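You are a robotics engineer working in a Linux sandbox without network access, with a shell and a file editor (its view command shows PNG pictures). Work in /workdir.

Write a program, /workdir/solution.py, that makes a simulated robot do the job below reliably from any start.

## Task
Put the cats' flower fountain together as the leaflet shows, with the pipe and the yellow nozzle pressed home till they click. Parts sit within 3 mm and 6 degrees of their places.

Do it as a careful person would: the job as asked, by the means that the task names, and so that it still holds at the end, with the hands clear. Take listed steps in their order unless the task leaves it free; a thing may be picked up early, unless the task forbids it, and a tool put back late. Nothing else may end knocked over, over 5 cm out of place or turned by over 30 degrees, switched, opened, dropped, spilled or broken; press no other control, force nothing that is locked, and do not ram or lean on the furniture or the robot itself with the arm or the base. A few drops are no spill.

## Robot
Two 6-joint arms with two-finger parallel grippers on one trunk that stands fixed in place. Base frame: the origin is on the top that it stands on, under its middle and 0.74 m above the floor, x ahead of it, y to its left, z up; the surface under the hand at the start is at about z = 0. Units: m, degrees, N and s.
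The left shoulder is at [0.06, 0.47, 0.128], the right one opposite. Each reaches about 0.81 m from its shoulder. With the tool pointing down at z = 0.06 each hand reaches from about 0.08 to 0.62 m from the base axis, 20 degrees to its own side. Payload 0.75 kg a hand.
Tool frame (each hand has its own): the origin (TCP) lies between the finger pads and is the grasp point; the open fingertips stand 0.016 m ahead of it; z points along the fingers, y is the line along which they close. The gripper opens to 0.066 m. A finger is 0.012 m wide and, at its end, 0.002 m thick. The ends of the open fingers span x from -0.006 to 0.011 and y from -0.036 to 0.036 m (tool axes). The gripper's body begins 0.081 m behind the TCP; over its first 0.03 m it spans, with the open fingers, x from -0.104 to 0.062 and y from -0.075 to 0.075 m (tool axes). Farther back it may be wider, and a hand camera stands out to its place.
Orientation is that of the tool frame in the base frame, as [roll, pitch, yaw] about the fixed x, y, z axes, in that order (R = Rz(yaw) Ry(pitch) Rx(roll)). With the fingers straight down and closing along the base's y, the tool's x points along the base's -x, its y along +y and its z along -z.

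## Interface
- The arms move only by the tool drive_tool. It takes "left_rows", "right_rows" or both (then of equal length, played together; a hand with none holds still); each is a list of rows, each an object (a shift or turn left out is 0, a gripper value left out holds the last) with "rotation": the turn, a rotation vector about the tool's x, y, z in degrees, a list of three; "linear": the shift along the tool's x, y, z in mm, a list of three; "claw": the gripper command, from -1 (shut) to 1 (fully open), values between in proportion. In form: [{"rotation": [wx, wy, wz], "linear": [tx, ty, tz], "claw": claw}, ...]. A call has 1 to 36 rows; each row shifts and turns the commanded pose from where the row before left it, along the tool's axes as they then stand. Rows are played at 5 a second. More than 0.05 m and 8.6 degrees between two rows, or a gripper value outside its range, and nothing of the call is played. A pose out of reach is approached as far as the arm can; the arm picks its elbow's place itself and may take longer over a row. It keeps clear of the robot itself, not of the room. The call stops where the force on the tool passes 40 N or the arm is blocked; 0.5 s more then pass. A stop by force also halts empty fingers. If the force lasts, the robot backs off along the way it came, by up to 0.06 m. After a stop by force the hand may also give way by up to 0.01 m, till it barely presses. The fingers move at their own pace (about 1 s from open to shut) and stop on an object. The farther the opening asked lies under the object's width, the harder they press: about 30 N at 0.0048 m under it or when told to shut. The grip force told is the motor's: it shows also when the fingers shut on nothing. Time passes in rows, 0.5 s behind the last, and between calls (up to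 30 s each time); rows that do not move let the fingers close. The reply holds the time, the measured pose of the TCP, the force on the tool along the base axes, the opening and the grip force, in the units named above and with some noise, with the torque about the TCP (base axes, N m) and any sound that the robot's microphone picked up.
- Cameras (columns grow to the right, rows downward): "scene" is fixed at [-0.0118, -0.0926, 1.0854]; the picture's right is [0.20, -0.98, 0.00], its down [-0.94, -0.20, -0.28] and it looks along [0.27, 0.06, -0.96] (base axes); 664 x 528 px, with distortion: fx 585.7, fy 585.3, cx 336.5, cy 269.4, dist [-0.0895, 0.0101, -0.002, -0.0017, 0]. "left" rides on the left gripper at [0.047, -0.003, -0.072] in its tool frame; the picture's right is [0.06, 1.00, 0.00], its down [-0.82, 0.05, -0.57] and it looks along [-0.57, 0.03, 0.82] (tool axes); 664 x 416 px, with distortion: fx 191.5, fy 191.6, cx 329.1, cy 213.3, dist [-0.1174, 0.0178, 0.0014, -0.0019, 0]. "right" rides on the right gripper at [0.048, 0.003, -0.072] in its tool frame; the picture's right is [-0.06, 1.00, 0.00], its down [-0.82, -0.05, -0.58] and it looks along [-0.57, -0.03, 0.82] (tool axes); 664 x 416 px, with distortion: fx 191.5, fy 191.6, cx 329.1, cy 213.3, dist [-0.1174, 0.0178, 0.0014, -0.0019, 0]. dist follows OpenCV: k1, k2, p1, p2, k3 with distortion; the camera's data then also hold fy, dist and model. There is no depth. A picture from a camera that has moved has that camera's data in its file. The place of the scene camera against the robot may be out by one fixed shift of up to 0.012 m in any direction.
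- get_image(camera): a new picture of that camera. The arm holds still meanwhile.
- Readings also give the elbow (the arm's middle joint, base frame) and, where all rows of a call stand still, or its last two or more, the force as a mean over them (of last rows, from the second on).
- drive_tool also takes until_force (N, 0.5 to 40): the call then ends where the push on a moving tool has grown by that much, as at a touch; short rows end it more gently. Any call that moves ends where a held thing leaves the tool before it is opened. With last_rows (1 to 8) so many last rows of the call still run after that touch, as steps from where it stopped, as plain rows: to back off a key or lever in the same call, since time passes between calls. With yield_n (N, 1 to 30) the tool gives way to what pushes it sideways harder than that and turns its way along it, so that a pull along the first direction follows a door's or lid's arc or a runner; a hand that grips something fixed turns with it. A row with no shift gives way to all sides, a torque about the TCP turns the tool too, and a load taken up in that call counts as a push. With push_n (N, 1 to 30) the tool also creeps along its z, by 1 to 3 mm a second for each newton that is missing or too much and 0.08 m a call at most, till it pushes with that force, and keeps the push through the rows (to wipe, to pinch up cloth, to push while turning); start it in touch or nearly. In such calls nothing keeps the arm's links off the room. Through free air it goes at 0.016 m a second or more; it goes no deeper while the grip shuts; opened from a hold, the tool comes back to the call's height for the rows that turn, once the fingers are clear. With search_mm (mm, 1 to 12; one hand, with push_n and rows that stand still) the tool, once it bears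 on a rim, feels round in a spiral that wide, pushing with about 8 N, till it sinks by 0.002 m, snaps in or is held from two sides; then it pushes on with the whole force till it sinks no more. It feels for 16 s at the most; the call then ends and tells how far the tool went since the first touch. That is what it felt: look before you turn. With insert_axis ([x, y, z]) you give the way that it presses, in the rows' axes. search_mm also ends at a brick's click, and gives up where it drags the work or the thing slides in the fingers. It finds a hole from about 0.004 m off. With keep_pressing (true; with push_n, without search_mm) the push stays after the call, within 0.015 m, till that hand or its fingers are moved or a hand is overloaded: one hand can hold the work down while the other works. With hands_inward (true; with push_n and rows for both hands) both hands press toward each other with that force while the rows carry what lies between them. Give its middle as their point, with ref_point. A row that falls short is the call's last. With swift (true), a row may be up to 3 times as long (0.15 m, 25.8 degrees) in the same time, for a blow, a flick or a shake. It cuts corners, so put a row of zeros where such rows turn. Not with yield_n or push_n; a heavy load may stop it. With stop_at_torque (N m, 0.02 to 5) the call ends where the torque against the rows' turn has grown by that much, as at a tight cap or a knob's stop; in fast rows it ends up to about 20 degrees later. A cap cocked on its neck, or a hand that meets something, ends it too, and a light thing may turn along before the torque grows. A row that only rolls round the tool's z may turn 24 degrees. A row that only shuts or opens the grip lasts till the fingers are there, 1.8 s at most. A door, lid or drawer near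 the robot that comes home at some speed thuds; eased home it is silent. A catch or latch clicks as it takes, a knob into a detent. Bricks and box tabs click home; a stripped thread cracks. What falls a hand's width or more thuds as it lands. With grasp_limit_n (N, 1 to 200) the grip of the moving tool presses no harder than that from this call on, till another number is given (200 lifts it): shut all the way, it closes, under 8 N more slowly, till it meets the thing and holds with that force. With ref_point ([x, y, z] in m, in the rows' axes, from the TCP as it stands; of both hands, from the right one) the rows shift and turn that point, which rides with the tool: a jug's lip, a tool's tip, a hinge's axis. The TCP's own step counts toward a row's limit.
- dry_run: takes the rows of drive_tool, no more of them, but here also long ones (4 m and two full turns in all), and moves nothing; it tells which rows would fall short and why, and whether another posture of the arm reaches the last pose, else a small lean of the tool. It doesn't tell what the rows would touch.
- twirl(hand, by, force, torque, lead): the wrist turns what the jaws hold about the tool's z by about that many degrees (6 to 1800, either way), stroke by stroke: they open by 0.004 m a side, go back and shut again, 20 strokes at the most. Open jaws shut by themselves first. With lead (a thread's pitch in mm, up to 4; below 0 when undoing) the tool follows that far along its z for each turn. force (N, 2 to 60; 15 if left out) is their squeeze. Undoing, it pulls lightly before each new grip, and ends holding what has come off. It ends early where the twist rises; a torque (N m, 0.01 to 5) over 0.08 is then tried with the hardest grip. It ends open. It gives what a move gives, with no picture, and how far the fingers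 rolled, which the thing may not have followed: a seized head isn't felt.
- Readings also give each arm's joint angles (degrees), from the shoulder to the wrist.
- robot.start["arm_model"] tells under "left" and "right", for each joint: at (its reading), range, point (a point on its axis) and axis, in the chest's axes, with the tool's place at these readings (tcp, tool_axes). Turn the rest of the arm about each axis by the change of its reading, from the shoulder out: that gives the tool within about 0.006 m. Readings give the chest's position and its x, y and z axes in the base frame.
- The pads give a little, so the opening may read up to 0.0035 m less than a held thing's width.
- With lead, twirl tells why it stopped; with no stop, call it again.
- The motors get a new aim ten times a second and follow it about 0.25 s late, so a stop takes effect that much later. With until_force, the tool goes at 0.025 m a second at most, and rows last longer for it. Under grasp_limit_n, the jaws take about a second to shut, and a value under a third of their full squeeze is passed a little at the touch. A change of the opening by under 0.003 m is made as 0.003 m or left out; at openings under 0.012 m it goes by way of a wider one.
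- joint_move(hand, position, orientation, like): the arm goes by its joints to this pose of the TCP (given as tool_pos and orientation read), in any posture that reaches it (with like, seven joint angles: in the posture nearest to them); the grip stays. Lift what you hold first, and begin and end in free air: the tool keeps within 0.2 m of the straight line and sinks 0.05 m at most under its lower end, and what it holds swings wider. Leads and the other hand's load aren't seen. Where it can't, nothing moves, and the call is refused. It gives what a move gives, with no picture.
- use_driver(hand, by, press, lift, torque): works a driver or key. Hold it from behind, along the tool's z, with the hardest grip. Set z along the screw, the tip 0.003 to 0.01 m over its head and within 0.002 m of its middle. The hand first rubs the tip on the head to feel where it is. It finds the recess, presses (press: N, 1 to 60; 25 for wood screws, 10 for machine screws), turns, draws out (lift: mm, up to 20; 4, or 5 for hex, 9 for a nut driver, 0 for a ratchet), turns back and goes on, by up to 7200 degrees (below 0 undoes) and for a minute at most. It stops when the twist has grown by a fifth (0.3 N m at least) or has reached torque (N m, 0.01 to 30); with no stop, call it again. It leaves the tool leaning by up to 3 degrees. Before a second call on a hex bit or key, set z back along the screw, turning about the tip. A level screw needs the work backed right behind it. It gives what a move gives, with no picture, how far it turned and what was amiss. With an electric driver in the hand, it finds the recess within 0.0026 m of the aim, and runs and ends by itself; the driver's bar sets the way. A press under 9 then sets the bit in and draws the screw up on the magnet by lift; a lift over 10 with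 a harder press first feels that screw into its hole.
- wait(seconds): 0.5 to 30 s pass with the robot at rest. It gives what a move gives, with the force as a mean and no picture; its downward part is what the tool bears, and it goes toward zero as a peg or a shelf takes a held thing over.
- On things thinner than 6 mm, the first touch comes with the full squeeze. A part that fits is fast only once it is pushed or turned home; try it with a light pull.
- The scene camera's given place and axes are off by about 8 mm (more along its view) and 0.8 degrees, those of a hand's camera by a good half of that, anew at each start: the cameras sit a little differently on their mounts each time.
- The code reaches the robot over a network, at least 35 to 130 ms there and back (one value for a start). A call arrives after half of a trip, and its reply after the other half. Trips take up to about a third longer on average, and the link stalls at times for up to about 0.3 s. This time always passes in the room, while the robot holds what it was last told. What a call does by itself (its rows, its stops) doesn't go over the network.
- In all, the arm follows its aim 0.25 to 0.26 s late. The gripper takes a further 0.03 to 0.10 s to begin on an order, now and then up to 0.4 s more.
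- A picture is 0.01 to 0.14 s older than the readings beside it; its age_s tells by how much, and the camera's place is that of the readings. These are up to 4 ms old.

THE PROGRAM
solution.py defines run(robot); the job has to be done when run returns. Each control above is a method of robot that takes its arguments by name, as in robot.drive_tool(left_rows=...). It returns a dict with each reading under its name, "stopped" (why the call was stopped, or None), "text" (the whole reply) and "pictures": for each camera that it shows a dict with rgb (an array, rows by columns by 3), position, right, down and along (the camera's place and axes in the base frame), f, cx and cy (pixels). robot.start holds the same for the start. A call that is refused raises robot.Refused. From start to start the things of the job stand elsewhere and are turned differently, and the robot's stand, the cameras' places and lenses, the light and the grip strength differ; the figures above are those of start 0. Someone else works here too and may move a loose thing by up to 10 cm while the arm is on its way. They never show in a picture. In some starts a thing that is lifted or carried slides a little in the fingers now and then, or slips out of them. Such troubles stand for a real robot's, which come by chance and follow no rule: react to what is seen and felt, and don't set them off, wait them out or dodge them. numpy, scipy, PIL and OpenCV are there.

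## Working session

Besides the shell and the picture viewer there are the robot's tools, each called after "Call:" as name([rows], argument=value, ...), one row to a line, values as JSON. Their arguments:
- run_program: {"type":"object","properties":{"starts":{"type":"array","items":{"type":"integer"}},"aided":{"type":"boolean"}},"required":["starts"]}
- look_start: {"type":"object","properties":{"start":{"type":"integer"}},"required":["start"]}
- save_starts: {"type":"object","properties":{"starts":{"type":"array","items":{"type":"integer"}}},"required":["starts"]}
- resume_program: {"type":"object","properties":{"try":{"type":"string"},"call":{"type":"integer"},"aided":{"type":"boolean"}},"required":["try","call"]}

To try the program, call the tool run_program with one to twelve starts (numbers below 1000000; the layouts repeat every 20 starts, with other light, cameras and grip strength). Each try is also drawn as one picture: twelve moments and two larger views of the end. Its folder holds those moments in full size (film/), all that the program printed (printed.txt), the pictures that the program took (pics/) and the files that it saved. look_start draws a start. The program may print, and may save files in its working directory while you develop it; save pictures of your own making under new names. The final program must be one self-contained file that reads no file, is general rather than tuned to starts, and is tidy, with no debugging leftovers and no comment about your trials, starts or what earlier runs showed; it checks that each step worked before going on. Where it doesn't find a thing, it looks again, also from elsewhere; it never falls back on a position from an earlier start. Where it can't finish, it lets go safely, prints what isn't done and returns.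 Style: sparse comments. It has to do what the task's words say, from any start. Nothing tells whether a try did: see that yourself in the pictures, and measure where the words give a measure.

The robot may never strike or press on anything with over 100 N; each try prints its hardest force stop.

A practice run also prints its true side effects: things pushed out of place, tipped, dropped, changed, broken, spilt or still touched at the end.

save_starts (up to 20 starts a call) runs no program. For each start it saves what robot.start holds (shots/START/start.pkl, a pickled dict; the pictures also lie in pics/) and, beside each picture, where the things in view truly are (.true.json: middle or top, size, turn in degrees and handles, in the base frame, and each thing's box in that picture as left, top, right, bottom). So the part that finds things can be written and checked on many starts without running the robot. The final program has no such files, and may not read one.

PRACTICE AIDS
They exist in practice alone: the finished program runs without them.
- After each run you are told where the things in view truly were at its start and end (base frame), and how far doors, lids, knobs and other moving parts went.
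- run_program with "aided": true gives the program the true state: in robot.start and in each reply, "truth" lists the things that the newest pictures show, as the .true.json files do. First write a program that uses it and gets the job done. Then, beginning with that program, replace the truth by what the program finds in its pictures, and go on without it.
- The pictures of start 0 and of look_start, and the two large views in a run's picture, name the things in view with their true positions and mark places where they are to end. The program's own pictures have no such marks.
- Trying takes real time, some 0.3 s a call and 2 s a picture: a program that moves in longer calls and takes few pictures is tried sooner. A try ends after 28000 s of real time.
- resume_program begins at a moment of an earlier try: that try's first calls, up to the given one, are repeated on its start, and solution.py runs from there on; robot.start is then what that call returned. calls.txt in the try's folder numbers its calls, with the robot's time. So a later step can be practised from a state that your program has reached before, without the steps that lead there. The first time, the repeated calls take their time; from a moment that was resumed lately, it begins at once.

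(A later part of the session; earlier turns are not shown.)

```bash
cd /workdir && cat src/p1_shapes.py src/p3_arm.py
```

```text
"""Puts the flower fountain together: pump, sponge, pipe, holder, filters, cover, flower, nozzle.

Lengths are in mm. One Kalman filter holds the arms' errors, the cameras' mounts and the parts'
poses; it is fed by fitting the parts' edges in the pictures.
"""
import contextlib
import functools
import itertools

import cv2
import numpy as np
from scipy.spatial.distance import cdist
from scipy.spatial.transform import Rotation

DEG = np.pi / 180
X, Y, Z = np.eye(3)
ONE = np.eye(4)
norm = np.linalg.norm


class Trouble(Exception):
    """A step that didn't work."""


# ---------------------------------------------------------------- geometry

def pose(rotation, place):
    T = np.eye(4)
    T[:3, :3], T[:3, 3] = rotation, place
    return T


def shift(x=0.0, y=0.0, z=0.0):
    return pose(np.eye(3), (x, y, z))


def spin(vector):
    return cv2.Rodrigues(np.array(vector, float))[0]


def turn(axis, degrees):
    return pose(spin(axis * degrees * DEG), 0)


def as_pose(twist):
    return pose(spin(twist[3:]), twist[:3])


def as_poses(twists):
    T = np.tile(ONE, (len(twists), 1, 1))
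    T[:, :3, :3], T[:, :3, 3] = Rotation.from_rotvec(twists[:, 3:]).as_matrix(), twists[:, :3]
    return T


def as_twist(T):
    return np.concatenate([T[:3, 3], Rotation.from_matrix(T[:3, :3]).as_rotvec()])


def inv(T):
    return pose(T[:3, :3].T, -T[:3, :3].T @ T[:3, 3])


def carry(T, points):
    return points @ T[:3, :3].T + T[:3, 3]


def skew(v):
    return np.array([[0, -v[2], v[1]], [v[2], 0, -v[0]], [-v[1], v[0], 0]])


def adjoint(T):
    A = np.zeros((6, 6))
    A[:3, :3] = A[3:, 3:] = T[:3, :3]
    A[:3, 3:] = skew(T[:3, 3]) @ T[:3, :3]
    return A


def wrap(angle, period=360):
    return (angle + period / 2) % period - period / 2


def yaw_of(T):
    return np.arctan2(T[1, 0] - T[0, 1], T[0, 0] + T[1, 1]) / DEG


def tilt_of(T):
    return np.arccos(np.clip(T[2, 2], -1, 1)) / DEG


def level(T):
    return shift(*T[:3, 3]) @ turn(Z, yaw_of(T))


def apart(A, B):
    change = as_twist(inv(A) @ B)
    return norm(change[:3]) + 100 * norm(change[3:])


def angle_about(axis, a, b):
    return np.arctan2(axis @ skew(a) @ b, a @ b - (axis @ a) * (axis @ b))


def spread(across, up, tilt, yaw):
    return np.array([across, across, up, tilt * DEG, tilt * DEG, yaw * DEG])


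# ---------------------------------------------------------------- shapes

# Log colour as (red - green, blue - green, green), and how far each may stray.
COLOURS = {
    'blue': ((-0.20, 0.11, 5.2), (0.14, 0.14, 1.0)),
    'green': ((-0.30, -0.72, 5.4), (0.22, 0.35, 1.0)),
    'teal': ((-0.50, 0.02, 5.3), (0.24, 0.20, 1.0)),
    'orange': ((0.50, -0.55, 5.1), (0.17, 0.25, 1.0)),
    'yellow': ((0.06, -1.00, 5.5), (0.20, 0.40, 1.0)),
    'grey': ((0.00, -0.02, 5.4), (0.14, 0.17, 0.9)),
    'white': ((0.02, -0.05, 5.6), (0.16, 0.18, 0.5)),
    'slate': ((0.00, 0.00, 4.15), (0.13, 0.16, 0.7)),
}
KEYS = list(COLOURS) + ['dark', 'light', 'any']


class Block:
    """An upright prism with rounded corners, hollow if it has a wall.

    Its edges, by letter: t top outline against what lies behind, c crease of the top, b bottom
    outline, v sides, o whole top outline, f and n its far and near half, u whole underside. The key
    tells what lies inside them.
    """

    def __init__(self, half, radius, heights, edges='', key='any', at=(0, 0), wall=0, solid=True, trust=1):
        self.half, self.radius, self.heights, self.trust = np.array(half, float), radius, heights, trust
        self.kinds, self.key, self.at, self.wall, self.solid = edges, key, np.array(at, float), wall, solid
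        angles = np.arange(24) * 15 * DEG
        sides = np.column_stack([np.cos(angles), np.sin(angles), np.zeros(24)])
        self.normals = np.vstack([sides, Z, -Z])
        reach = sides[:, :2] @ self.at + abs(sides[:, :2]) @ (self.half - radius) + radius
        self.offsets = np.concatenate([reach, [heights[1], -heights[0]]])

    def outline(self, pitch):
        """Points round the block and their outward normals, anticlockwise."""
        points, normals = [], []
        core = self.half - self.radius
        corners = [core * s for s in ((1, 1), (-1, 1), (-1, -1), (1, -1))]
        for k, corner in enumerate(corners):
            count = max(3, round(self.radius * np.pi / 2 / pitch)) if self.radius else 0
            for angle in (k + (np.arange(count) + 0.5) / max(count, 1)) * np.pi / 2:
                normals.append([np.cos(angle), np.sin(angle), 0])
                points.append(corner + self.radius * np.array(normals[-1][:2]))
            side = corners[(k + 1) % 4] - corner
            count = round(norm(side) / pitch)
            for t in 0.04 + 0.92 * (np.arange(count) + 0.5) / max(count, 1):
                normals.append([(0, 1, 0), (-1, 0, 0), (0, -1, 0), (1, 0, 0)][k])
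                points.append(corner + t * side + self.radius * np.array(normals[-1][:2]))
        return np.column_stack([np.array(points) + self.at, np.zeros(len(points))]), np.array(normals, float)

    def edges(self, pitch):
        """Rows of point, tangent, two directions from which it shows, key and trust."""
        low, high = self.heights
        key, plain = KEYS.index(self.key), KEYS.index('any')
        rows = []
        for p, n in zip(*self.outline(pitch)):
            t, top, foot = skew(Z) @ n, p + high * Z, p + low * Z
            cases = {'t': [(top, t, Z, -n, key), (top, -t, n, -Z, key)], 'c': [(top, t, Z, n, plain)],
                     'b': [(foot, t, n, Z, key), (foot, -t, -Z, -n, key)], 'o': [(top, t, Z, Z, key)],
                     'f': [(top, t, Z, -n, key)], 'n': [(top, t, Z, n, key)], 'u': [(foot, -t, -Z, -Z, key)], 'v': []}
            rows += [case for kind in self.kinds for case in cases[kind]]
        if 'v' in self.kinds:
            step = 20 if self.radius else 90
            count = max(3, round((high - low) / pitch))
            for angle in np.arange(step / 2, 360, step):
                a, n, b = (turn(Z, angle + k * step / 2)[:3, 0] for k in (-1, 0, 1))
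                p = np.append(self.at + np.sign(n[:2].round(6)) * (self.half - self.radius), 0) + self.radius * n
                for z in low + (high - low) * (np.arange(count) + 0.5) / count:
                    rows += [(p + z * Z, Z, a, -b, key), (p + z * Z, -Z, b, -a, key)]
        return np.array([np.hstack([*row, self.trust]) for row in rows]).reshape(-1, 14)

    def hides(self, points, eye, margin):
        toward = (eye - points) @ self.normals.T
        toward[abs(toward) < 1e-9] = 1e-9
        room = self.offsets + margin - points @ self.normals.T

        def span(room):
            t = room / toward
            return np.where(toward < 0, t, 0).max(1).clip(0), np.where(toward > 0, t, 1).min(1)

        enter, leave = span(room)
        if not self.wall:
            return enter < leave
        first, last = span(room + np.concatenate([np.full(24, -2 * margin - self.wall), [1e3, 0]]))
        return (enter < leave) & ((first > enter + 1e-6) | (last < leave - 1e-6))

    def distance(self, points):
        d = abs(points[:, :2] - self.at) - (self.half - self.radius)
        flat = norm(d.clip(0), axis=1) + d.max(1).clip(None, 0) - self.radius
        if self.wall:
            flat = np.maximum(flat, -flat - self.wall)
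        tall = np.maximum(points[:, 2] - self.heights[1], self.heights[0] - points[:, 2])
        return np.hypot(flat.clip(0), tall.clip(0)) + np.maximum(flat, tall).clip(None, 0)


def disc(radius, heights, *args, **options):
    return Block((radius, radius), radius, heights, *args, **options)


def hole(radius, height, at=(0, 0)):
    return disc(radius, (height, height), 'o', 'dark', at=at, solid=False)


def fence(x, half, height):
    return [Block(half, 0, (height, height), 'f', 'dark', at=(x, 0), solid=False, trust=0.5),
            Block(np.add(half, 2.2), 0, (0, height), 'n', 'light', at=(x, 0), wall=2.2, trust=0.3)]


class Shape:
    """A part's model.

    `anchor` gives the height and size of a patch of its colour, `period` the turn that leaves it
    alike, and `falls` the directions in it that may point up after a fall.
    """

    def __init__(self, blocks, colour, anchor, period, pitch=2.5, keep=None, falls=()):
        self.colour, self.anchor, self.period = colour, anchor, period
        self.solids = [block for block in blocks if block.solid]
        edges = np.vstack([block.edges(pitch) for block in blocks])
        self.edges = edges if keep is None else edges[keep(edges)]
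        self.hull = np.vstack([block.outline(10)[0] + z * Z for block in self.solids for z in block.heights])
        self.middle = self.hull[:, 2].max() / 2 * Z
        self.size = norm(self.hull - self.middle, axis=1).max()
        self.rests = [ONE] + [self.resting(np.array(up) / norm(up)) for up in falls]

    def resting(self, up):
        axis = np.cross(up, Z) if up[:2].any() else X
        T = turn(axis / norm(axis), np.arccos(up[2]) / DEG) @ shift(*-self.middle)
        return shift(z=-self.lowest(T)) @ T

    def lowest(self, T):
        return carry(T, self.hull)[:, 2].min()

    def hides(self, points, eye, margin):
        return np.any([block.hides(points, eye, margin) for block in self.solids], axis=0)

    def distance(self, points):
        return np.min([block.distance(points) for block in self.solids], axis=0)


SHAPES = {
    'basin': Shape([Block((100, 80), 15.3, (0, 85), 'tcv', 'blue', wall=3), Block((97, 77), 12.3, (85, 85), 'f', 'dark', solid=False),
                    *fence(8, (21.2, 18.2), 13.2), *fence(46.8, (12.1, 18.2), 13.2)], 'blue', (45, 70), 360, 4),
    'cover': Shape([Block((100, 80), 16.3, (7, 10.2), 't', 'green'), disc(19, (10, 28), 'c'), hole(7, 28),
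                    Block((95, 75), 12, (0, 7)),
                    *[Block((1.9, 11), 0, (10.2, 10.2), 'o', 'dark', at=at, solid=False)
                      for at in itertools.product((-78.2, 78.2), (-36.1, 0, 36.1))]], 'green', (10, 70), 180, 4),
    'holder': Shape([Block((93.5, 73.5), 13, (0, 3.9), 'tb', 'grey'), disc(13.6, (4, 27), 'c'), hole(7, 27),
                     *fence(-56.5, (29.2, 61.2), 9), *fence(56.5, (29.2, 61.2), 9)], 'grey', (4, 65), 180, 5),
    'filter': Shape([Block((28, 60), 0, (0, 8.5), 'tb', 'white'),
                     Block((6.5, 13.5), 0, (8.5, 23.5), 'tbcv', 'teal')], 'teal', (20, 7), 180, 3),
    'pump': Shape([Block((20, 17), 0, (0, 30), 'tbcv', 'slate'), disc(10, (30, 41), 'o', 'light', at=(-8, 0)),
                   hole(6.5, 41, (-8, 0))], 'slate', (22, 14), 360, falls=(X, -X, Y, -Y, -Z)),
    'sponge': Shape([Block((11, 17), 0, (0, 30), 'tbcv', 'orange')], 'orange', (20, 10), 180, falls=(X, Y)),
    'squeezed sponge': Shape([Block((11, 13), 0, (0, 30), 'tbc', 'orange')], 'orange', (20, 10), 180, 2,
                             keep=lambda edges: abs(edges[:, 4]) > 0.5, falls=[X]),
    'flower': Shape([*[disc(9.5, (13, 17), 't', 'white', at=turn(Z, a)[:2, 0] * 18.6) for a in range(0, 360, 60)],
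                     disc(10, (0, 18)), disc(17, (13, 16)), hole(6.4, 18)], 'white', (17, 22), 60,
                    keep=lambda edges: abs(np.hypot(edges[:, 0], edges[:, 1]) - 13) > 5.5, falls=[(0, 0.62, 0.79)]),
    'nozzle': Shape([disc(10.8, (0, 14), 'tbv', 'yellow'), disc(6, (14, 18)), disc(6.5, (0, 0), 'u', 'dark', solid=False)],
                    'yellow', (10, 7), 0, 2, falls=(Y, -Z, (0, 0.87, -0.5))),
    'pipe': Shape([disc(5.8, (0, 11), 'bv', 'dark'), disc(6.1, (11, 97), 'tv', 'grey'), hole(3.7, 98)],
                  'grey', (65, 5), 0, falls=[Y]),
    'cup': Shape([disc(11, (0, 20))], None, (0, 0), 0),
    'tray': Shape([Block((145, 145), 0, (0, 17), 'b', 'dark', wall=5),
                   *[Block((half, half), 0, (z, z), edges, key, solid=False)
                     for half, z, edges, key in ((141, 18, 'f', 'dark'), (141, 5, 'f', 'light'), (145, 18, 'n', 'light'))]],
                  None, (0, 0), 90, 10),
}


def finger_lines(width, side):
    """The end of a finger, its inner edge and its outer edge, each by two points in the tool frame."""
    lines = np.array([[(8.2, 0, 16), (-1.6, 0, 16)], [(-1.6, 0, 16), (-21.85, 5.7, -40)],
                      [(19.7, 25.7, -40), (8.2, 2, 16)]])
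    return (lines + width / 2 * Y) * (1, side, 1)


def finger_edges(width):
    rows = []
    for side in (1, -1):
        for (a, b), span in zip(finger_lines(width, side), ((0.2, 0.8, 5), (0.08, 0.7, 14), (0.55, 0.95, 14))):
            rows += [np.hstack([a + t * (b - a), side * (b - a) / norm(b - a), -Z, -Z, KEYS.index('dark'), 1])
                     for t in np.linspace(*span)]
    return np.array(rows)


@functools.lru_cache
def hand_points(width):
    """Points on the fingers, on the gripper's body and on its camera, in the tool frame."""
    fingers = [(x, side * (width / 2 + y), 16 - back)
               for back in (0, 5, 10, 16, 23, 31, 40, 48, 56, 66, 76, 86) for side in (1, -1)
               for x in (8.2 + 0.21 * back, 3 - 0.07 * back, -1.6 - 0.36 * back) for y in (0, 2 + 0.42 * back)]
    body = itertools.product(np.linspace(-104, 25, 12), np.linspace(-75, 75, 13), (-78, -111))
    camera = itertools.product((34, 45, 56, 68), np.linspace(-24, 24, 5), (-63, -80, -100))
    return np.array(fingers + list(body) + list(camera))


# ---------------------------------------------------------------- arms

class Joints(Frame):
    """The joints of an arm. Its errors are six offsets and the sag of the middle four."""

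    def __init__(self, belief, start, name):
        model, chest = start['arm_model'][name], np.array(start['chest position']) * 1000
        used = [0, 1, 3, 4, 5, 6]
        self.zero, self.limits = np.array(model['at'])[used] * DEG, np.array(model['range'])[used] * DEG
        self.points, self.axes = np.array(model['point'])[used] * 1000 + chest, np.array(model['axis'])[used]
        self.axes /= norm(self.axes, axis=1)[:, None]
        self.tool = pose(Rotation.from_matrix(np.transpose(model['tool_axes'])).as_matrix(),
                         np.array(model['tcp']) * 1000 + chest)
        self.shoulder, self.wrist = self.points[1], carry(inv(self.tool), self.points[4])
        self.upper, self.fore = self.points[2] - self.shoulder, self.points[4] - self.points[2]
        self.error = np.array([0, 0, 0, 0, 0, 0, -0.4, -1, 0, 0]) * DEG
        self.q = self.zero
        base = Frame(belief, None, ONE, spread(4, 4, 0.35, 0.35))
        super().__init__(belief, base, self.tool, np.array([1, 1, 2, 2.5, 2.5, 2.5, 0.6, 0.8, 0.5, 0.5]) * DEG)

    def forward(self, q):
        """The tool's pose, and the twist of each joint."""
        T, twists = ONE, np.zeros((6, 6))
        for k, (point, axis) in enumerate(zip(self.points, self.axes)):
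            twists[3:, k] = T[:3, :3] @ axis
            twists[:3, k] = skew(carry(T, point)) @ twists[3:, k]
            R = spin(axis * (q[k] - self.zero[k]))
            T = T @ pose(R, point - R @ point)
        return T @ self.tool, twists

    def inverse(self, T):
        """The joint angles with the elbow up and the wrist bent down, and how near to a limit they are."""
        axes, q = self.axes, np.zeros(6)
        target = carry(T, self.wrist) - self.shoulder
        a, b = norm(self.upper), norm(self.fore)
        bend = np.arccos(np.clip((target @ target - a * a - b * b) / (2 * a * b), -1, 0.9999))
        q[2] = bend - angle_about(axes[2], self.upper, self.fore)
        q[0] = angle_about(axes[0], skew(axes[1]) @ Z, target)
        R = spin(axes[0] * q[0])
        q[1] = angle_about(axes[1], self.upper + spin(axes[2] * q[2]) @ self.fore, R.T @ target)
        R = (R @ spin(axes[1] * (q[1] + q[2]))).T @ T[:3, :3] @ self.tool[:3, :3].T
        fore, last = self.fore / b, axes[5] * np.sign(axes[5] @ self.tool[:3, 2])
        q[4] = np.arccos(np.clip(fore @ R @ last, -1, 1)) - angle_about(axes[4], fore, last)
        q[3] = angle_about(axes[3], spin(axes[4] * q[4]) @ last, R @ last)
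        R = (spin(axes[3] * q[3]) @ spin(axes[4] * q[4])).T @ R
        q[5] = angle_about(axes[5], self.tool[:3, 0], R @ self.tool[:3, 0])
        q = wrap(q + self.zero, 2 * np.pi)
        room = np.minimum(q - self.limits[:, 0], self.limits[:, 1] - q).min()
        return q, min(room, bend - 12 * DEG, q[4] - 12 * DEG, 100 * DEG - abs(q[3])) / DEG

    def bent(self, q):
        T, twists = self.forward(q)
        lever = (twists[:3] + skew(T[:3, 3]).T @ twists[3:])[2] / 400
        spring = np.hstack([np.eye(6), np.diag(lever)[:, 1:5]])
        T, twists = self.forward(q + spring @ self.error)
        return T, twists @ spring

    def set(self, q):
        self.q = q
        self.T, self.twists = self.bent(q)

    def correct(self, change):
        self.error = self.error + change
        self.set(self.q)

    def locate(self):
        W, J = self.parent.locate()
        J[:, self.slot] += adjoint(W) @ self.twists
        return W @ self.T, J


def between(A, B, t):
    change = as_twist(inv(A) @ B)
    return pose(A[:3, :3] @ spin(change[3:] * t), A[:3, 3] + t * (B[:3, 3] - A[:3, 3]))


def row(A, B):
    change = as_twist(inv(A) @ B)
    return {'linear': change[:3].tolist(), 'rotation': (change[3:] / DEG).tolist()}


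class Arm:
    PLAY = np.array([0.3, 0.55, 0.5, 0.1, 0.1, 0.3]) * DEG
    STIFFNESS = np.array([250, 250, 300, 75, 75, 30]) * 1000.0
    DRIFT = spread(0.35, 0.35, 0.1, 0.1)

    def __init__(self, robot, belief, name, on_reply):
        self.robot, self.name, self.on_reply = robot, name, on_reply
        self.joints = Joints(belief, robot.start, name)
        self.tool = Frame(belief, self.joints, ONE, self.DRIFT)
        self.side = np.sign(self.joints.shoulder[1])
        self.read(robot.start)
        self.aim, self.bias = self.joints.q, np.zeros(6)
        self.mount = inv(self.reading) @ Picture(robot.start['pictures'][name]).pose
        self.camera = Frame(belief, self.tool, self.mount, spread(3.5, 3.5, 0.4, 0.4))
        self.camera.name, self.camera.arm = name, self
        self.load = None

    def read(self, reply):
        get = lambda key: np.array(reply[f'{self.name}_{key}'])
        self.width, self.force = float(get('width')) * 1000, get('force')
        self.now_at(pose(Rotation.from_euler('xyz', get('orientation'), degrees=True).as_matrix(),
                         get('tool_pos') * 1000))

    def now_at(self, reading):
        """Takes a reading; what the arm's model leaves unexplained changes as it moves."""
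        before, self.reading = self.joints.T, reading
        self.joints.set(self.joints.inverse(reading)[0])
        keep = np.exp(-apart(before, self.joints.T) / 150)
        P, slot = self.tool.belief.P, self.tool.slot
        P[slot] *= keep
        P[:, slot] *= keep
        self.tool.T = as_pose(keep * as_twist(self.tool.T))
        self.tool.loosen(self.DRIFT * np.sqrt(1 - keep ** 2))

    def doubt(self):
        self.joints.loosen(np.full(10, 0.25 * DEG))
        self.camera.loosen(spread(0.5, 0.5, 0.1, 0.1))
        self.tool.loosen(spread(1, 1, 0.3, 0.3))

    def angles(self, goal):
        """The joint readings at which the tool truly has this pose, and their room to the limits."""
        goal = inv(self.joints.parent.world) @ goal @ inv(self.tool.T)
        reading = goal @ inv(self.joints.T) @ self.reading
        for _ in range(3):
            q, room = self.joints.inverse(reading)
            reading = goal @ inv(self.joints.bent(q)[0]) @ self.joints.forward(q)[0]
        return self.joints.inverse(reading)

    def links(self, tool, q):
        joints = self.joints
        change = (q - joints.zero)[:, None] * joints.axes
        elbow = joints.shoulder + spin(change[0]) @ spin(change[1]) @ joints.upper
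        corners = [joints.shoulder, elbow, carry(tool, joints.wrist), carry(tool, -125 * Z)]
        return np.linspace(corners[:-1], corners[1:], 8).reshape(-1, 3)

    def balls(self, tool=None, q=None):
        """Centres and radii of balls that cover the hand and the arm."""
        tool, q = (self.tool.world, self.joints.q) if tool is None else (tool, q)
        hand, links = hand_points(self.width), self.links(tool, q)
        radii = np.interp(hand[:, 2], (-80, 16), (13, 2.5))
        return np.vstack([carry(tool, hand), links]), np.concatenate([radii, np.full(len(links), 45)])

    def lowest(self, tool):
        hand = carry(tool, hand_points(self.width))[:, 2].min()
        return min(hand, self.load.shape.lowest(tool @ self.load.T)) if self.load else hand

    def drive(self, rows, **options):
        for first in range(0, len(rows), 36):
            reply = self.robot.drive_tool(**{self.name + '_rows': rows[first:first + 36]}, **options)
            self.on_reply(reply)
            if 'out of reach' in reply['text']:
                reply = dict(reply, stopped='out of reach')
            if reply['stopped']:
                self.aim = self.joints.q
                break
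        return reply

    def steer(self, aims):
        """Gives the motors these joint angles as their aims, one after the other."""
        rows, before = [], self.joints.forward(self.aim)[0]
        for self.aim in aims:
            after = self.joints.forward(self.aim)[0]
            change = as_twist(inv(before) @ after)
            count = int(max(norm(change[:3]) / 45, norm(change[3:]) / (8.3 * DEG))) + 1
            poses = [between(before, after, k / count) for k in range(count + 1)]
            rows += [row(a, b) for a, b in zip(poses, poses[1:])]
            before = after
        return self.drive(rows + [{}, {}])

    def follow(self, path, touching=False, gain=None):
        """Moves through joint angles, leading each joint by its friction's play."""
        start = here = self.joints.q
        slack, aims = np.zeros(6), []
        for q in path:
            moving = abs(q - here) > 0.04 * DEG
            slack = np.where(moving, np.sign(q - here) * self.PLAY, slack)
            here = np.where(moving, q, here)
            aims.append(here + slack + self.bias)
        reply = self.steer(aims)
        if not reply['stopped'] and not touching:
            # Near its own body the robot holds the hand back without a word.
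            if apart(self.joints.forward(here)[0], self.reading) > 28 and self.force[2] < 12:
                self.aim = self.joints.q + self.bias
                return dict(reply, stopped='held back')
            gain = gain or np.interp(abs(here - start).max() / DEG, (1, 15), (0.4, 1))
            self.bias = np.clip(self.bias + gain * (here - self.joints.q), -2 * DEG, 2 * DEG)
        return reply

    def slide(self, goal, pace=8, **options):
        """Moves the tool along a straight line, by about `pace` a row."""
        start = self.tool.world
        count = int(apart(start, goal) / pace) + 1
        return self.follow([self.angles(between(start, goal, (k + 1) / count))[0] for k in range(count)], **options)

    def stroke(self, goal, gain):
        """Draws back from a pose and comes down to it, each joint always from the same side."""
        back = self.angles(shift(z=7) @ goal)[0] + np.array([0.7, 0, 0, 0, 0, 0.8]) * DEG
        near, last = (self.angles(shift(z=height) @ goal)[0] for height in (3, 0))
        self.follow([back, back, (back + near) / 2, near, (near + last) / 2, last], gain=gain)

    def press(self, start, enough, most=32):
        """Presses down ever harder, and keeps the tool under its pose `start` against its urge to swerve."""
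        lead, first = self.bias.copy(), self.tool.world[2, 3]
        for force in range(9, 50, 3):
            T, twists = self.joints.forward(self.joints.q)
            sag = (twists[:3] + skew(T[:3, 3]).T @ twists[3:])[2] / self.STIFFNESS
            q = self.angles(shift(z=self.tool.world[2, 3] - start[2, 3]) @ start)[0]
            lead += (q - self.joints.q) * (0.2, 0, 0, 0.6, 0.6, 0.3)
            reply = self.steer([q + lead - force * sag] * 2)
            if enough() or reply['stopped'] or self.force[2] > most or first - self.tool.world[2, 3] > 12:
                break
        self.relax()

    def relax(self):
        """Stops pressing."""
        self.steer(np.linspace(self.aim, self.joints.q + self.bias, 3)[1:])

    def feel(self):
        """Feels round for a hole under the load."""
        self.drive([{}] * 5, push_n=4, search_mm=4, insert_axis=(-self.tool.world[2, :3]).tolist())
        self.aim = self.joints.q

    def settle(self, goal, within=1.0, point=np.zeros(3), tries=3):
        for _ in range(tries):
            miss = carry(self.tool.world, point) - carry(goal, point)
            if norm(miss * (1, 1, 0.6)) < within and norm(as_twist(inv(goal) @ self.tool.world)[3:]) < within * DEG:
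                break
            self.slide(goal)

    def route(self, start, goal):
        """Poses on the way: the wrist goes straight while the tool turns, and nothing dips."""
        joints = self.joints
        q0, q1 = joints.inverse(start)[0], joints.inverse(goal)[0]
        turns = (q1 - q0)[[0, 5]] @ np.sign(joints.axes[[0, 5], 2]) / DEG
        yaw = turns + wrap(yaw_of(goal @ inv(start)) - turns)
        wrists = carry(start, joints.wrist), carry(goal, joints.wrist)
        length = max(norm(wrists[1] - wrists[0]) / 32, norm(goal[:3, 3] - start[:3, 3]) / 32, abs(yaw) / 5.5,
                     norm(as_twist(inv(start) @ goal)[3:]) / (5.5 * DEG))
        poses = []
        for t in np.linspace(0, 1, int(length) + 4)[1:]:
            t = t - 0.4 * np.sin(2 * np.pi * t) / (2 * np.pi)
            T = turn(Z, t * yaw) @ between(start, turn(Z, -yaw) @ goal, t)
            T = pose(T[:3, :3], wrists[0] + t * (wrists[1] - wrists[0]) - T[:3, :3] @ joints.wrist)
            dip = (1 - t) * self.lowest(start) + t * self.lowest(goal) - self.lowest(T)
            poses.append(shift(z=max(0, dip)) @ T)
        return poses

    def travel(self, goal):
        return self.follow([self.angles(T)[0] for T in self.route(self.tool.world, goal)])

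    def grip(self, width, squeeze=200):
        self.drive([{'claw': float(np.clip(width / 33 - 1, -1, 1))}, {}, {}], grasp_limit_n=squeeze)
```

```bash
cd /workdir && cat src/p2_vision.py src/p4_eyes.py
```

```text
# ---------------------------------------------------------------- pictures

# Brightness and two colour differences; those count double, since shadows hardly change them.
TONES = np.array([(0.58, 0.58, 0.58), (1.4, 0, -1.4), (0.8, -1.6, 0.8)], np.float32).T


def sample(image, uv, mode=cv2.INTER_LINEAR):
    uv = uv.astype(np.float32)
    return cv2.remap(image, uv[..., 0], uv[..., 1], mode, borderMode=cv2.BORDER_REPLICATE)


def likeness(rgb, key):
    """How much each colour is the key's, so that it falls across an edge from inside to outside."""
    log = np.log(rgb.clip(0) + 10)
    green = log[..., 1]
    if KEYS[key] in ('dark', 'light'):
        return green * (-1.6 if KEYS[key] == 'dark' else 1.6)
    mean, stray = COLOURS[KEYS[key]]
    parts = (log[..., 0] - green, log[..., 2] - green, green)
    return np.exp(-0.5 * sum(((part - m) / s) ** 2 for part, m, s in zip(parts, mean, stray)))


def faces(edges, poses):
    """For each pose of a shape before a camera: which of its edges are turned so that they show."""
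    eye = -(poses[:, None, :3, 3] @ poses[:, :3, :3])[:, 0]
    return np.all([eye @ edges[:, k:k + 3].T > (edges[:, k:k + 3] * edges[:, :3]).sum(1) for k in (6, 9)], 0)


class Picture:
    def __init__(self, shot):
        self.rgb = cv2.GaussianBlur(shot['rgb'].astype(np.float32), (0, 0), 0.6)
        self.focal, self.centre = np.array([shot['f'], shot['fy']]), np.array([shot['cx'], shot['cy']])
        self.lens = np.array(shot['dist'], float)
        axes = np.column_stack([shot['right'], shot['down'], shot['along']])
        self.pose = pose(Rotation.from_matrix(axes).as_matrix(), np.array(shot['position']) * 1000)
        self.clear = np.zeros(self.rgb.shape[:2], np.uint8)
        self.clear[3:-3, 3:-3] = 1
        self.cache = {}

    def sure(self, part, merit=0.52):
        return part in self.seen and self.seen[part].merit > merit

    def project(self, points):
        depth = np.maximum(points[..., 2], 1)
        x, y = (points[..., 0] / depth).clip(-2.6, 2.6), (points[..., 1] / depth).clip(-2.6, 2.6)
        k1, k2, p1, p2, k3 = self.lens.tolist()
        r = x * x + y * y
        gain = 1 + r * (k1 + r * (k2 + r * k3))
        u = x * gain + 2 * p1 * x * y + p2 * (r + 2 * x * x)
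        v = y * gain + 2 * p2 * x * y + p1 * (r + 2 * y * y)
        return np.stack([u, v], -1) * self.focal + self.centre

    def rays(self, uv):
        flat = cv2.undistortPointsIter(((uv - self.centre) / self.focal)[:, None], np.eye(3), self.lens,
                                       None, None, (cv2.TERM_CRITERIA_COUNT, 40, 0))
        return np.column_stack([flat[:, 0], np.ones(len(uv))])

    def mask_fingers(self, tool, width):
        rows, columns = self.clear.shape
        for side in (1, -1):
            end, inner, outer = finger_lines(width, side)
            uv = self.project(carry(tool, np.array([outer.mean(0), end[0], end[1], inner[1]])))
            border = columns if uv[0, 0] > uv[1, 0] else 0
            corners = np.vstack([uv, [uv[3, 0], rows], [border, rows], [border, uv[0, 1] - 4]]).astype(np.int32)
            cv2.fillPoly(self.clear, [corners], 0)
            cv2.polylines(self.clear, [corners], True, 0, 7)

    def shows(self, points):
        uv = self.project(points).round().astype(int).clip(0, np.array(self.clear.shape[::-1]) - 1)
        return (self.clear[uv[..., 1], uv[..., 0]] > 0) & (points[..., 2] > 15)

    def trace(self, points, tangents):
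        """Edge points in the picture, and their outward normals there."""
        uv = self.project(points)
        along = self.project(points + 0.2 * tangents) - uv
        return uv, along[..., ::-1] * (-1, 1) / np.sqrt((along ** 2).sum(-1, keepdims=True) + 1e-12)

    def likeness(self, key):
        if key not in self.cache:
            self.cache[key] = likeness(self.rgb, key)
        return self.cache[key]

    def slope(self, key, blur):
        if (key, blur) not in self.cache:
            soft = cv2.GaussianBlur(self.likeness(key), (0, 0), blur)
            scale = -2.5 * np.hypot(blur, 1) / 8
            self.cache[key, blur] = cv2.merge([cv2.Sobel(soft, -1, k, 1 - k, scale=scale) for k in (1, 0)])
        return self.cache[key, blur]

    def grain(self, blur):
        """The direction of the edges round each pixel, as a doubled angle."""
        if ('grain', blur) not in self.cache:
            u, v = (cv2.Sobel(self.rgb @ TONES, -1, k, 1 - k, scale=1 / 8) for k in (1, 0))
            uu, vv, uv = (u * u).sum(2), (v * v).sum(2), (u * v).sum(2)
            field = cv2.merge([uu - vv, 2 * uv]) / (uu + vv + 16 ** 2)[..., None]
            self.cache['grain', blur] = cv2.GaussianBlur(field, (0, 0), blur) * np.float32(np.hypot(blur, 2) / 2)
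        return self.cache['grain', blur]

    def scores(self, edges, poses, blur):
        """For each pose of a shape before the camera: how well its edges meet the picture's."""
        R, t = poses[:, :3, :3].astype(np.float32), poses[:, None, :3, 3].astype(np.float32)
        edges = edges.astype(np.float32)
        points, tangents = edges[:, 0:3] @ R.transpose(0, 2, 1) + t, edges[:, 3:6] @ R.transpose(0, 2, 1)
        facing = faces(edges, poses)
        uv, normals = self.trace(points, tangents)
        u, v, grain = normals[..., 0], normals[..., 1], sample(self.grain(blur), uv)
        score = 0.25 * (grain[..., 0] * (u * u - v * v) + grain[..., 1] * 2 * u * v).clip(-0.4, 1)
        for key in set(edges[:, 12].astype(int)) - {KEYS.index('any')}:
            some = edges[:, 12] == key
            score[:, some] += (sample(self.slope(key, blur), uv[:, some]) * normals[:, some]).sum(-1).clip(-0.1, 0.35)
        return (score * (facing & self.shows(points))).sum(1) / (facing.sum(1) + 3)

    def find_edges(self, uv, normals, keys, reach):
        """For each normal: where the picture's edge lies on it, how much that counts, and if one could show."""
        steps = np.arange(-reach - 2, reach + 2.1, 0.5)
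        line = uv[:, None] + steps[None, :, None] * normals[:, None]
        aside = (normals[:, ::-1] * (1, -1))[:, None]
        left, middle, right = (sample(self.rgb, line + k * aside, cv2.INTER_CUBIC) for k in (-1, 0, 1))
        rgb, steps = (left + middle + right) / 3, steps[4:-4]
        slope = norm((rgb[:, 5:-3] - rgb[:, 3:-5]) @ TONES, axis=2) + 1e-6
        square = (2 - 1.5 * norm((right - left)[:, 4:-4] @ TONES, axis=2) / slope).clip(0, 1)
        brightest = rgb[:, 4:-4].max(2)
        strong = (slope / (4 + 0.03 * brightest) - 0.5).clip(0, 1)
        suits = np.ones_like(slope)
        for key in set(keys.astype(int)) - {KEYS.index('any')}:
            like = likeness(rgb[keys == key], key)
            least = 0 if KEYS[key] in ('dark', 'light') else 0.4
            suits[keys == key] = (least + (like[:, 1:-7] - like[:, 7:-1]) / 0.25).clip(least / 2, 1)
        weight = np.zeros_like(slope)
        weight[:, 1:-1] = (slope[:, 1:-1] >= slope[:, 2:]) & (slope[:, 1:-1] > slope[:, :-2])
        weight *= square * strong * suits
        i, j = np.arange(len(uv)), (weight * slope ** 0.3 * np.exp(-(steps / reach) ** 2)).argmax(1).clip(1, len(steps) - 2)
        a, b, c = slope[i, j - 1], slope[i, j], slope[i, j + 1]
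        offset = steps[j] + 0.25 * (a - c) / np.minimum(a - 2 * b + c, -1e-6)
        blind = (rgb[:, 4:-4].min((1, 2)) > 225) | (brightest.max(1) < 45)
        return offset.clip(-reach, reach), weight[i, j], ~blind


class Fit:
    """A shape's pose before a camera, refined from `start` by its edges under a Gaussian prior."""

    def __init__(self, picture, visible, start, expected, covariance):
        self.pose, self.quality, self.count, self.merit, self.surprise = start, 0, 0, 0, 0
        prior = np.linalg.inv(covariance)
        for reach in (4, 3, 2, 2):
            edges = visible(self.pose)
            if len(edges) < 12:
                return
            uv, normals = picture.trace(carry(self.pose, edges[:, :3]), edges[:, 3:6] @ self.pose[:3, :3].T)
            offset, weight, lit = picture.find_edges(uv, normals, edges[:, 12], reach)
            found = uv + offset[:, None] * normals
            # Points closer together than a few pixels don't err independently.
            share = min(1.0, 2 * np.pi * np.sqrt(uv.var(0).sum()) / (2.5 * len(uv)))
            for _ in range(2):
                points = carry(self.pose, edges[:, :3])
                here = picture.project(points)
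                miss = ((found - here) * normals).sum(1)
                pull = np.column_stack([((picture.project(points + 0.01 * axis) - here) * normals).sum(1) * 100
                                        for axis in self.pose[:3, :3].T])
                J = np.column_stack([pull, np.cross(edges[:, :3], pull)])
                w = share * (weight * edges[:, 13]) ** 2 / (1 + (miss / (0.2 * reach)) ** 2) / 0.4 ** 2
                # Blur moves all edges of one kind outward or inward a little.
                kinds = edges[:, 12:13] == np.unique(edges[:, 12])
                blurred = (kinds.T * w) / (kinds.T @ w + 1 / 0.25 ** 2)[:, None]
                weighted = (J - kinds @ (blurred @ J)).T * w
                self.information, force = weighted @ J, weighted @ miss
                error = as_twist(inv(expected) @ self.pose)
                change = np.linalg.solve(self.information + prior, force - prior @ error)
                self.pose = self.pose @ as_pose(change)
                self.force = force - self.information @ change
        near = abs(miss) < 0.65 + 0.25 * picture.focal[0] / norm(points, axis=1)
        self.edges, self.met = edges, near * (weight / 0.7).clip(0, 1)
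        counts = edges[:, 13] * np.maximum(lit, self.met)
        self.quality, self.count = self.met @ edges[:, 13] / (counts.sum() + 1), counts.sum()
        self.merit, self.surprise = self.quality * self.count / (self.count + 10), np.sqrt(error @ prior @ error)


# ---------------------------------------------------------------- estimation

class Frame:
    """A pose against a parent frame, with six places in the filter for its error."""

    def __init__(self, belief, parent, T, sigma):
        self.belief, self.parent, self.T = belief, parent, T
        self.slot = belief.add(self, sigma)

    def locate(self):
        """The pose in the world, and the twist that each error of the filter gives it."""
        W, J = self.parent.locate() if self.parent else (ONE, np.zeros((6, len(self.belief.P))))
        W = W @ self.T
        J[:, self.slot] += adjoint(W)
        return W, J

    @property
    def world(self):
        return self.parent.world @ self.T if self.parent else self.T

    def against(self, other):
        (W, J), (V, K) = self.locate(), other.locate() if other else (ONE, 0)
        return inv(V) @ W, adjoint(inv(W)) @ (J - K)

    def correct(self, change):
        self.T = self.T @ as_pose(change)

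    def loosen(self, sigma, axes=None):
        root = np.diag(sigma) if axes is None else adjoint(axes) * sigma
        self.belief.P[self.slot, self.slot] += root @ root.T

    def reset(self, parent, T, sigma):
        self.parent, self.T = parent, T
        self.belief.P[self.slot], self.belief.P[:, self.slot] = 0, 0
        self.loosen(sigma)

    def move(self, T):
        A = np.eye(len(self.belief.P))
        A[self.slot, self.slot] = adjoint(inv(T))
        self.T, self.belief.P = self.T @ T, A @ self.belief.P @ A.T

    def attach(self, parent):
        T, H = self.against(parent)
        A = np.eye(len(self.belief.P))
        A[self.slot] = H
        self.parent, self.T, self.belief.P = parent, T, A @ self.belief.P @ A.T


class Belief:
    def __init__(self):
        self.P, self.frames = np.zeros((0, 0)), []

    def add(self, frame, sigma):
        count = len(self.P)
        self.P = np.pad(self.P, (0, len(sigma)))
        self.P[count:, count:] = np.diag(np.square(sigma))
        self.frames.append(frame)
        return slice(count, len(self.P))

    def expect(self, frame, camera):
        T, H = frame.against(camera)
        return T, H @ self.P @ H.T

    def fuse(self, frame, camera, measured, information, force, floor):
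        done = np.zeros(len(self.P))
        for _ in range(3):
            T, H = frame.against(camera)
            gain = self.P @ H.T @ np.linalg.inv(information @ (H @ self.P @ H.T + floor) + np.eye(6))
            change = gain @ (force - information @ (as_twist(inv(measured) @ T) - H @ done)) - done
            done += change
            for each in self.frames:
                each.correct(change[each.slot])
        self.P = self.P - gain @ information @ H @ self.P
        self.P = (self.P + self.P.T) / 2

    def constrain(self, frame, other, T, information):
        self.fuse(frame, other, T, information, np.zeros(6), np.zeros((6, 6)))


class Part(Frame):
    # How far a part may have gone unnoticed, by its state; if held, in the tool's axes.
    PLAY = {'loose': spread(6, 0.5, 0.3, 5), 'put': spread(3, 4, 4, 4), 'seated': spread(0.7, 0.3, 0.7, 1),
            'held': np.array([3, 0.7, 3, 2 * DEG, 5 * DEG, 3 * DEG])}

    def __init__(self, belief, name):
        super().__init__(belief, None, ONE, np.zeros(6))
        self.name, self.shape, self.known, self.state = name, SHAPES[name], False, 'loose'
        self.origin, self.grasp, self.dropped, self.shunned = None, None, False, []

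    @property
    def root(self):
        return self.parent.root if isinstance(self.parent, Part) else self

    @property
    def there(self):
        return self.known and self.root.known

    @property
    def middle(self):
        return carry(self.world, self.shape.middle)

    def unsettle(self):
        axes = inv(self.T) @ shift(z=8) if self.state == 'held' else inv(self.world) @ shift(*self.middle)
        self.loosen(self.PLAY[self.state], axes)

    def flatten(self):
        """Takes the part to lie flat on one of its faces, if it nearly does."""
        up = self.world[2, :3]
        face = max((rest[2, :3] for rest in self.shape.rests), key=lambda face: face @ up)
        if norm(face - up) * self.shape.size < 5:
            information = np.pad((np.eye(3) - np.outer(up, up)) / (0.3 * DEG) ** 2, (3, 0))
            self.belief.constrain(self, None, self.world @ pose(spin(np.cross(face, up)), 0), information)


# ---------------------------------------------------------------- looking

WORK_ZONE = np.array([(110, -600), (520, 600)])
TRAY_FLOOR = 5


class Eyes:
    def __init__(self, robot, belief, arms, parts):
        self.robot, self.belief, self.arms, self.parts = robot, belief, arms, parts
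        self.scene = Frame(belief, None, Picture(robot.start['pictures']['scene']).pose, spread(7, 10, 0.7, 0.7))
        self.scene.name, self.scene.arm = 'scene', None
        self.random = np.random.default_rng(0)

    def shoot(self, camera):
        picture = Picture(self.robot.get_image(camera=camera.name)['pictures'][camera.name])
        picture.camera, picture.seen, picture.missed = camera, {}, []
        if camera.arm:
            camera.arm.now_at(picture.pose @ inv(camera.arm.mount))
            picture.bare = picture.clear.copy()
            picture.mask_fingers(inv(camera.T), camera.arm.width)
        return picture

    def viewer(self, picture, part):
        """A function from the part's pose before the camera to those of its edges that show."""
        camera = inv(picture.camera.world)
        others = [(other.shape, camera @ other.world) for other in self.parts if other.there and other is not part]
        balls = [arm.balls() for arm in self.arms if arm is not picture.camera.arm]
        centres, radii = carry(camera, np.vstack([b[0] for b in balls])), np.concatenate([b[1] for b in balls])

        def in_line(points, centres, radii):
            length = norm(points, axis=1, keepdims=True)
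            along = points / length @ centres.T
            nearest = along.clip(0, length)
            return (centres ** 2).sum(1) - 2 * nearest * along + nearest ** 2 < radii ** 2

        def visible(T):
            edges = part.shape.edges
            edges = edges[faces(edges, T[None])[0] & picture.shows(carry(T, edges[:, :3]))]
            points, middle = carry(T, edges[:, :3]), carry(T, part.shape.middle)[None]
            near = in_line(middle, centres, radii + part.shape.size)[0]
            hidden = in_line(points, centres[near], radii[near]).any(1)
            for shape, W in others + [(part.shape, T)]:
                if in_line(middle, carry(W, shape.middle)[None], shape.size + part.shape.size).any():
                    hidden |= shape.hides(carry(inv(W), points), inv(W)[:3, 3], -0.5 if W is T else 1.3)
            return edges[~hidden]

        return visible

    def climb(self, picture, edges, poses, blur, shake, most=120):
        """The best of many poses, bettered in ever sharper pictures. `shake` moves one by about a pixel."""
        edges = edges[faces(edges, poses[:60]).mean(0) > 0.12]
        edges = edges[self.random.permutation(len(edges))[:most]]
        scores = np.concatenate([picture.scores(edges, some, blur) for some in np.array_split(poses, len(poses) // 3000 + 1)])
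        poses = poses[np.argsort(-scores)[:30]]
        while blur > 0.9:
            twists = self.random.standard_normal((len(poses), 30, 6)) @ shake.T * blur * 0.6
            twists[:, 0] = 0
            poses, blur = np.repeat(poses, 30, 0) @ as_poses(twists.reshape(-1, 6)), blur / 1.6
            scores = picture.scores(edges, poses, blur).reshape(-1, 30)
            best = np.arange(len(scores)) * 30 + scores.argmax(1)
            poses = poses[np.concatenate([np.argsort(-scores.ravel())[:10], best[np.argsort(-scores.max(1))[:20]]])]
        return poses

    @staticmethod
    def floor(picture, shape, T):
        """The part of a fit's error that no number of edge points averages out."""
        ray = carry(T, shape.middle)
        pixel = norm(ray) / picture.focal[0]
        along = T[:3, :3].T @ ray / shape.size * 0.12 * pixel
        covariance = np.diag(np.repeat([0.1 + 0.08 * pixel, 0.15 * pixel / shape.size + 0.05 * DEG], 3) ** 2)
        covariance[:3, :3] += np.outer(along, along)
        return covariance

    def fit(self, picture, part, tries=1):
        return self.match(picture, part.shape, self.viewer(picture, part), *self.belief.expect(part, picture.camera), tries)

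    def match(self, picture, shape, visible, expected, covariance, tries=1):
        """Fits a shape near where it is expected; None if too little of it would show."""
        floor, edges = self.floor(picture, shape, expected), visible(expected)
        if len(edges) < 18:
            return None
        uv = picture.project(carry(expected, edges[:, :3]))
        extent = np.sqrt(uv.var(0).sum())
        if extent < 2.5:
            return None
        root = np.linalg.cholesky(covariance + floor)
        draw = lambda count: expected @ as_poses(self.random.standard_normal((count, 6)) @ root.T * 1.2)
        stray = np.sqrt(np.mean([(picture.project(carry(T, edges[:, :3])) - uv) ** 2 for T in draw(20)]))
        starts = [expected] if stray < 3 else []
        for k in range(tries if stray > 1 else 0):
            blur = 1.6 ** round(np.log(np.clip(min(stray / (3 + 2 * k), extent / 4), 1, 7)) / np.log(1.6))
            starts.append(self.climb(picture, edges, draw(min(int(200 * stray), 3000)), blur, root / stray)[0])
        fits = [Fit(picture, visible, start, expected, covariance + floor) for start in starts]
        fit = max(fits, key=lambda fit: fit.merit - 0.002 * fit.surprise ** 2)
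        fit.floor = floor
        fit.good = fit.merit > np.interp(stray, (1.5, 5), (0.42, 0.52)) and fit.surprise < 4.8
        return fit

    def accept(self, picture, part, fit):
        self.belief.fuse(part, picture.camera, fit.pose, fit.information, fit.force, fit.floor)
        picture.seen[part] = fit

    def doubt(self, picture, part, fit):
        """Allows that the part has moved or the arm is not where it seems, if that fits clearly better."""
        before = self.belief.P.copy()
        part.unsettle()
        if part.root is not part and all(other.root is not part.root for other in picture.seen):
            part.root.unsettle()
        if picture.camera.arm and not picture.seen and part.state != 'held':
            picture.camera.arm.doubt()
        wide = self.fit(picture, part, 3)
        if wide and wide.good and wide.merit > 0.55:
            margin = 0.05 + 0.01 * wide.surprise ** 2 if part.state in ('held', 'put') else 0.15 + 8 / (fit.count + 1)
            if wide.merit > fit.merit + (margin if fit.surprise < 4.8 else -0.02):
                return wide
        self.belief.P = before
        return fit

    def look(self, camera, *wanted):
        """Takes a picture and updates the belief by all known parts in it, the clearest first."""
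        picture = self.shoot(camera)
        fits = {part: self.fit(picture, part) for part in self.parts if part.there and part.shape.colour}
        for part in sorted(filter(fits.get, fits), key=lambda part: -fits[part].merit * fits[part].count ** 0.15):
            fit = self.fit(picture, part) if picture.seen else fits[part]
            if fit and not (fit.good and fit.quality > 0.75):
                if part in wanted and fit.count > 25 or fit.count > 100 and not fit.good and not picture.seen:
                    fit = self.doubt(picture, part, fit)
            if fit and fit.good:
                self.accept(picture, part, fit)
            elif fit and fit.count > 30 and fit.quality < 0.35:
                picture.missed.append(part)
        return picture

    def turned(self, picture, part):
        """By how many edge points the part fits better when it is turned half round."""
        met = []
        for _ in range(2):
            fit = self.fit(picture, part)
            met.append(fit.met.sum() if fit and fit.count else 0)
            part.move(turn(Z, 180))
        return met[1] - met[0]

    def calibrate(self, arm):
        """Finds the hand camera's mount from the open fingers in its picture."""
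        picture = self.shoot(arm.camera)
        picture.clear, edges = picture.bare, finger_edges(arm.width)
        expected, covariance = self.belief.expect(arm.tool, arm.camera)
        root = np.linalg.cholesky(covariance)
        poses = expected @ as_poses(self.random.standard_normal((3000, 6)) @ root.T * 1.2)
        start = self.climb(picture, edges, poses, 1.6 ** 3, root / 8)[0]
        floor = np.diag(spread(0.2, 0.3, 0.15, 0.15) ** 2)
        fit = Fit(picture, lambda T: edges, start, expected, covariance + floor)
        if fit.quality > 0.6:
            self.belief.fuse(arm.tool, arm.camera, fit.pose, fit.information, fit.force, floor)

    def find_tray(self, picture, tray, part):
        """Looks for the rim of the tray that a part lies on."""
        camera = picture.camera.world
        twists = self.random.uniform(-1, 1, (12000, 6)) * spread(65, 0, 0, 2)
        poses = inv(camera) @ level(shift(z=-part.world[2, 3]) @ part.world) @ as_poses(twists)
        shake = np.diag([1, 1, 0, 0, 0, 1 / 200]) * camera[2, 3] / picture.focal[0]
        tray.T, tray.known = camera @ self.climb(picture, tray.shape.edges, poses, 1.6, shake, 400)[0], True

    def clues(self, picture, part, rest, lost):
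        """The rays through a part's colour, for each mm that they fall, and how likely each is to hit it."""
        shape, camera = part.shape, picture.camera.world
        eye, drop = camera[:3, 3], camera[2, 3] - TRAY_FLOOR - carry(rest, shape.anchor[0] * Z)[2]
        blur = max(1, 0.4 * shape.anchor[1] * picture.focal[0] / drop)
        like = cv2.GaussianBlur(picture.likeness(KEYS.index(shape.colour)), (0, 0), blur) * picture.clear
        v, u = np.nonzero(like[::2, ::2] > 0.3)
        if len(u) < 2:
            return None, np.zeros(1)
        rays = picture.rays(np.column_stack([u, v]) * 2.0) @ camera[:3, :3].T
        rays /= (-rays[:, 2:]).clip(0.01)
        places = (eye + rays * drop)[:, :2]
        chance = like[2 * v, 2 * u] ** 3 * ((places > WORK_ZONE[0]) & (places < WORK_ZONE[1])).all(1)
        if lost is not None:
            chance *= 0.01 + np.exp(-0.5 * (norm(places - lost[:2], axis=1) / 80) ** 2)
        for other in self.parts:
            if other.there and other is not part and other.shape.colour:
                local = inv(other.world)
                if lost is None:
                    chance *= other.shape.distance(carry(local, np.insert(places, 2, 8, 1))) > 3
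                elif other.shape.colour == shape.colour:
                    chance *= ~other.shape.hides(carry(local, eye + rays * eye[2]), carry(local, eye), 2)
        return rays, chance

    def propose(self, picture, part, rest=ONE, lost=None, count=20000):
        """A few likely poses of a part that lies like `rest`; if `lost` at some place, also askew on other things."""
        shape, camera = part.shape, picture.camera.world
        eye, (height, size) = camera[:3, 3], shape.anchor
        rays, chance = self.clues(picture, part, rest, lost)
        if not chance.any():
            return []
        rays = rays[self.random.choice(len(rays), count, p=chance / chance.sum())]
        yaws = np.arctan2(-rays[:, 1], -rays[:, 0]) + self.random.uniform(0, shape.period if rest is ONE else 360, count) * DEG
        poses, floors = as_poses(np.outer(yaws, (0, 0, 0, 0, 0, 1))) @ rest, TRAY_FLOOR * (part.name != 'basin')
        shake = np.diag([1, 1, 0, 0, 0, bool(shape.period) / shape.size])
        if lost is not None:
            tilts = self.random.standard_normal((count, 6)) * spread(0, 0, 12, 0) * self.random.integers(0, 2, (count, 1))
            over_basin = norm((lost - self.parts[0].middle)[:2]) < 150 + shape.size
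            poses, floors = as_poses(tilts) @ poses, self.random.uniform(0, 95 if over_basin else 12, count)
            shake = np.diag([1, 1, 1, 1 / shape.size, 1 / shape.size, bool(shape.period) / shape.size])
        poses[:, 2, 3] = floors - (poses[:, 2, :3] @ shape.hull.T).min(1)
        patch = height * poses[:, :3, 2]
        poses[:, :2, 3] = (eye + rays * (eye[2] - poses[:, 2, 3] - patch[:, 2])[:, None] - patch)[:, :2]
        poses[:, :2, 3] += self.random.normal(0, 0.25 * size, (count, 2))
        pixel = (eye[2] - height) / picture.focal[0]
        blur = 1.6 ** round(np.log(np.clip(shape.size / pixel / 16, 1.6, 4)) / np.log(1.6))
        best = []
        for T in camera @ self.climb(picture, shape.edges, inv(camera) @ poses, blur, shake * pixel):
            if len(best) < 4 and all(norm(T[:3, 3] - other[:3, 3]) > 8 for other in best):
                best.append(T)
        if rest is ONE and shape.period == 360:
            return best + [T @ turn(Z, 180) for T in best]
        if rest is not ONE and not shape.period:
            return best + [T @ shift(*shape.middle) @ pose(spin(rest[2, :3] * np.pi), 0) @ shift(*-shape.middle) for T in best]
        return best

    def find(self, picture, part):
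        """Looks for a part that stands as it was laid out, and adopts the best pose if it fits well."""
        sigma = spread(8, 2 * (part.name != 'basin') + 0.2, 0.1, 6 * bool(part.shape.period) + 0.1)
        best = None
        for T in self.propose(picture, part):
            part.reset(None, T, sigma)
            expected, covariance = self.belief.expect(part, picture.camera)
            floor = self.floor(picture, part.shape, expected)
            fit = Fit(picture, self.viewer(picture, part), expected, expected, covariance + floor)
            fit.floor, fit.start = floor, T
            if best is None or fit.merit > best.merit:
                best = fit
        part.known = best is not None and best.merit > 0.5
        if part.known:
            part.reset(None, best.start, sigma)
            self.accept(picture, part, best)
        return best

    def guess(self, picture, part, lost):
        """Merits and poses of a lost part, lying on any of its sides; the best first."""
        camera, visible = picture.camera.world, self.viewer(picture, part)
        guesses = []
        for rest in part.shape.rests:
            starts = [inv(camera) @ T for T in self.propose(picture, part, rest, lost)]
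            fits = [Fit(picture, visible, T, T, np.diag(spread(4, 4, 5, 5) ** 2)) for T in starts]
            guesses += [(fit.merit, camera @ fit.pose) for fit in sorted(fits, key=lambda fit: -fit.merit)[:3]]
        return sorted((guess for guess in guesses if guess[0] > 0.4), key=lambda guess: -guess[0])

    def judge(self, part, views, T):
        """How well a guess holds up in several views, and the pose that they agree on."""
        covariance, merits = np.diag(spread(10, 10, 8, 8) ** 2), []
        for picture, camera, visible in views * 2:
            fit = self.match(picture, part.shape, visible, inv(camera) @ T, covariance)
            merits.append(fit.merit if fit else 0.35)
            if fit and fit.good:
                T = camera @ fit.pose
                covariance = np.linalg.inv(np.linalg.inv(covariance) + fit.information) + np.diag(spread(1.2, 1.2, 0.7, 0.7) ** 2)
        return np.mean(merits[len(views):]), T
```

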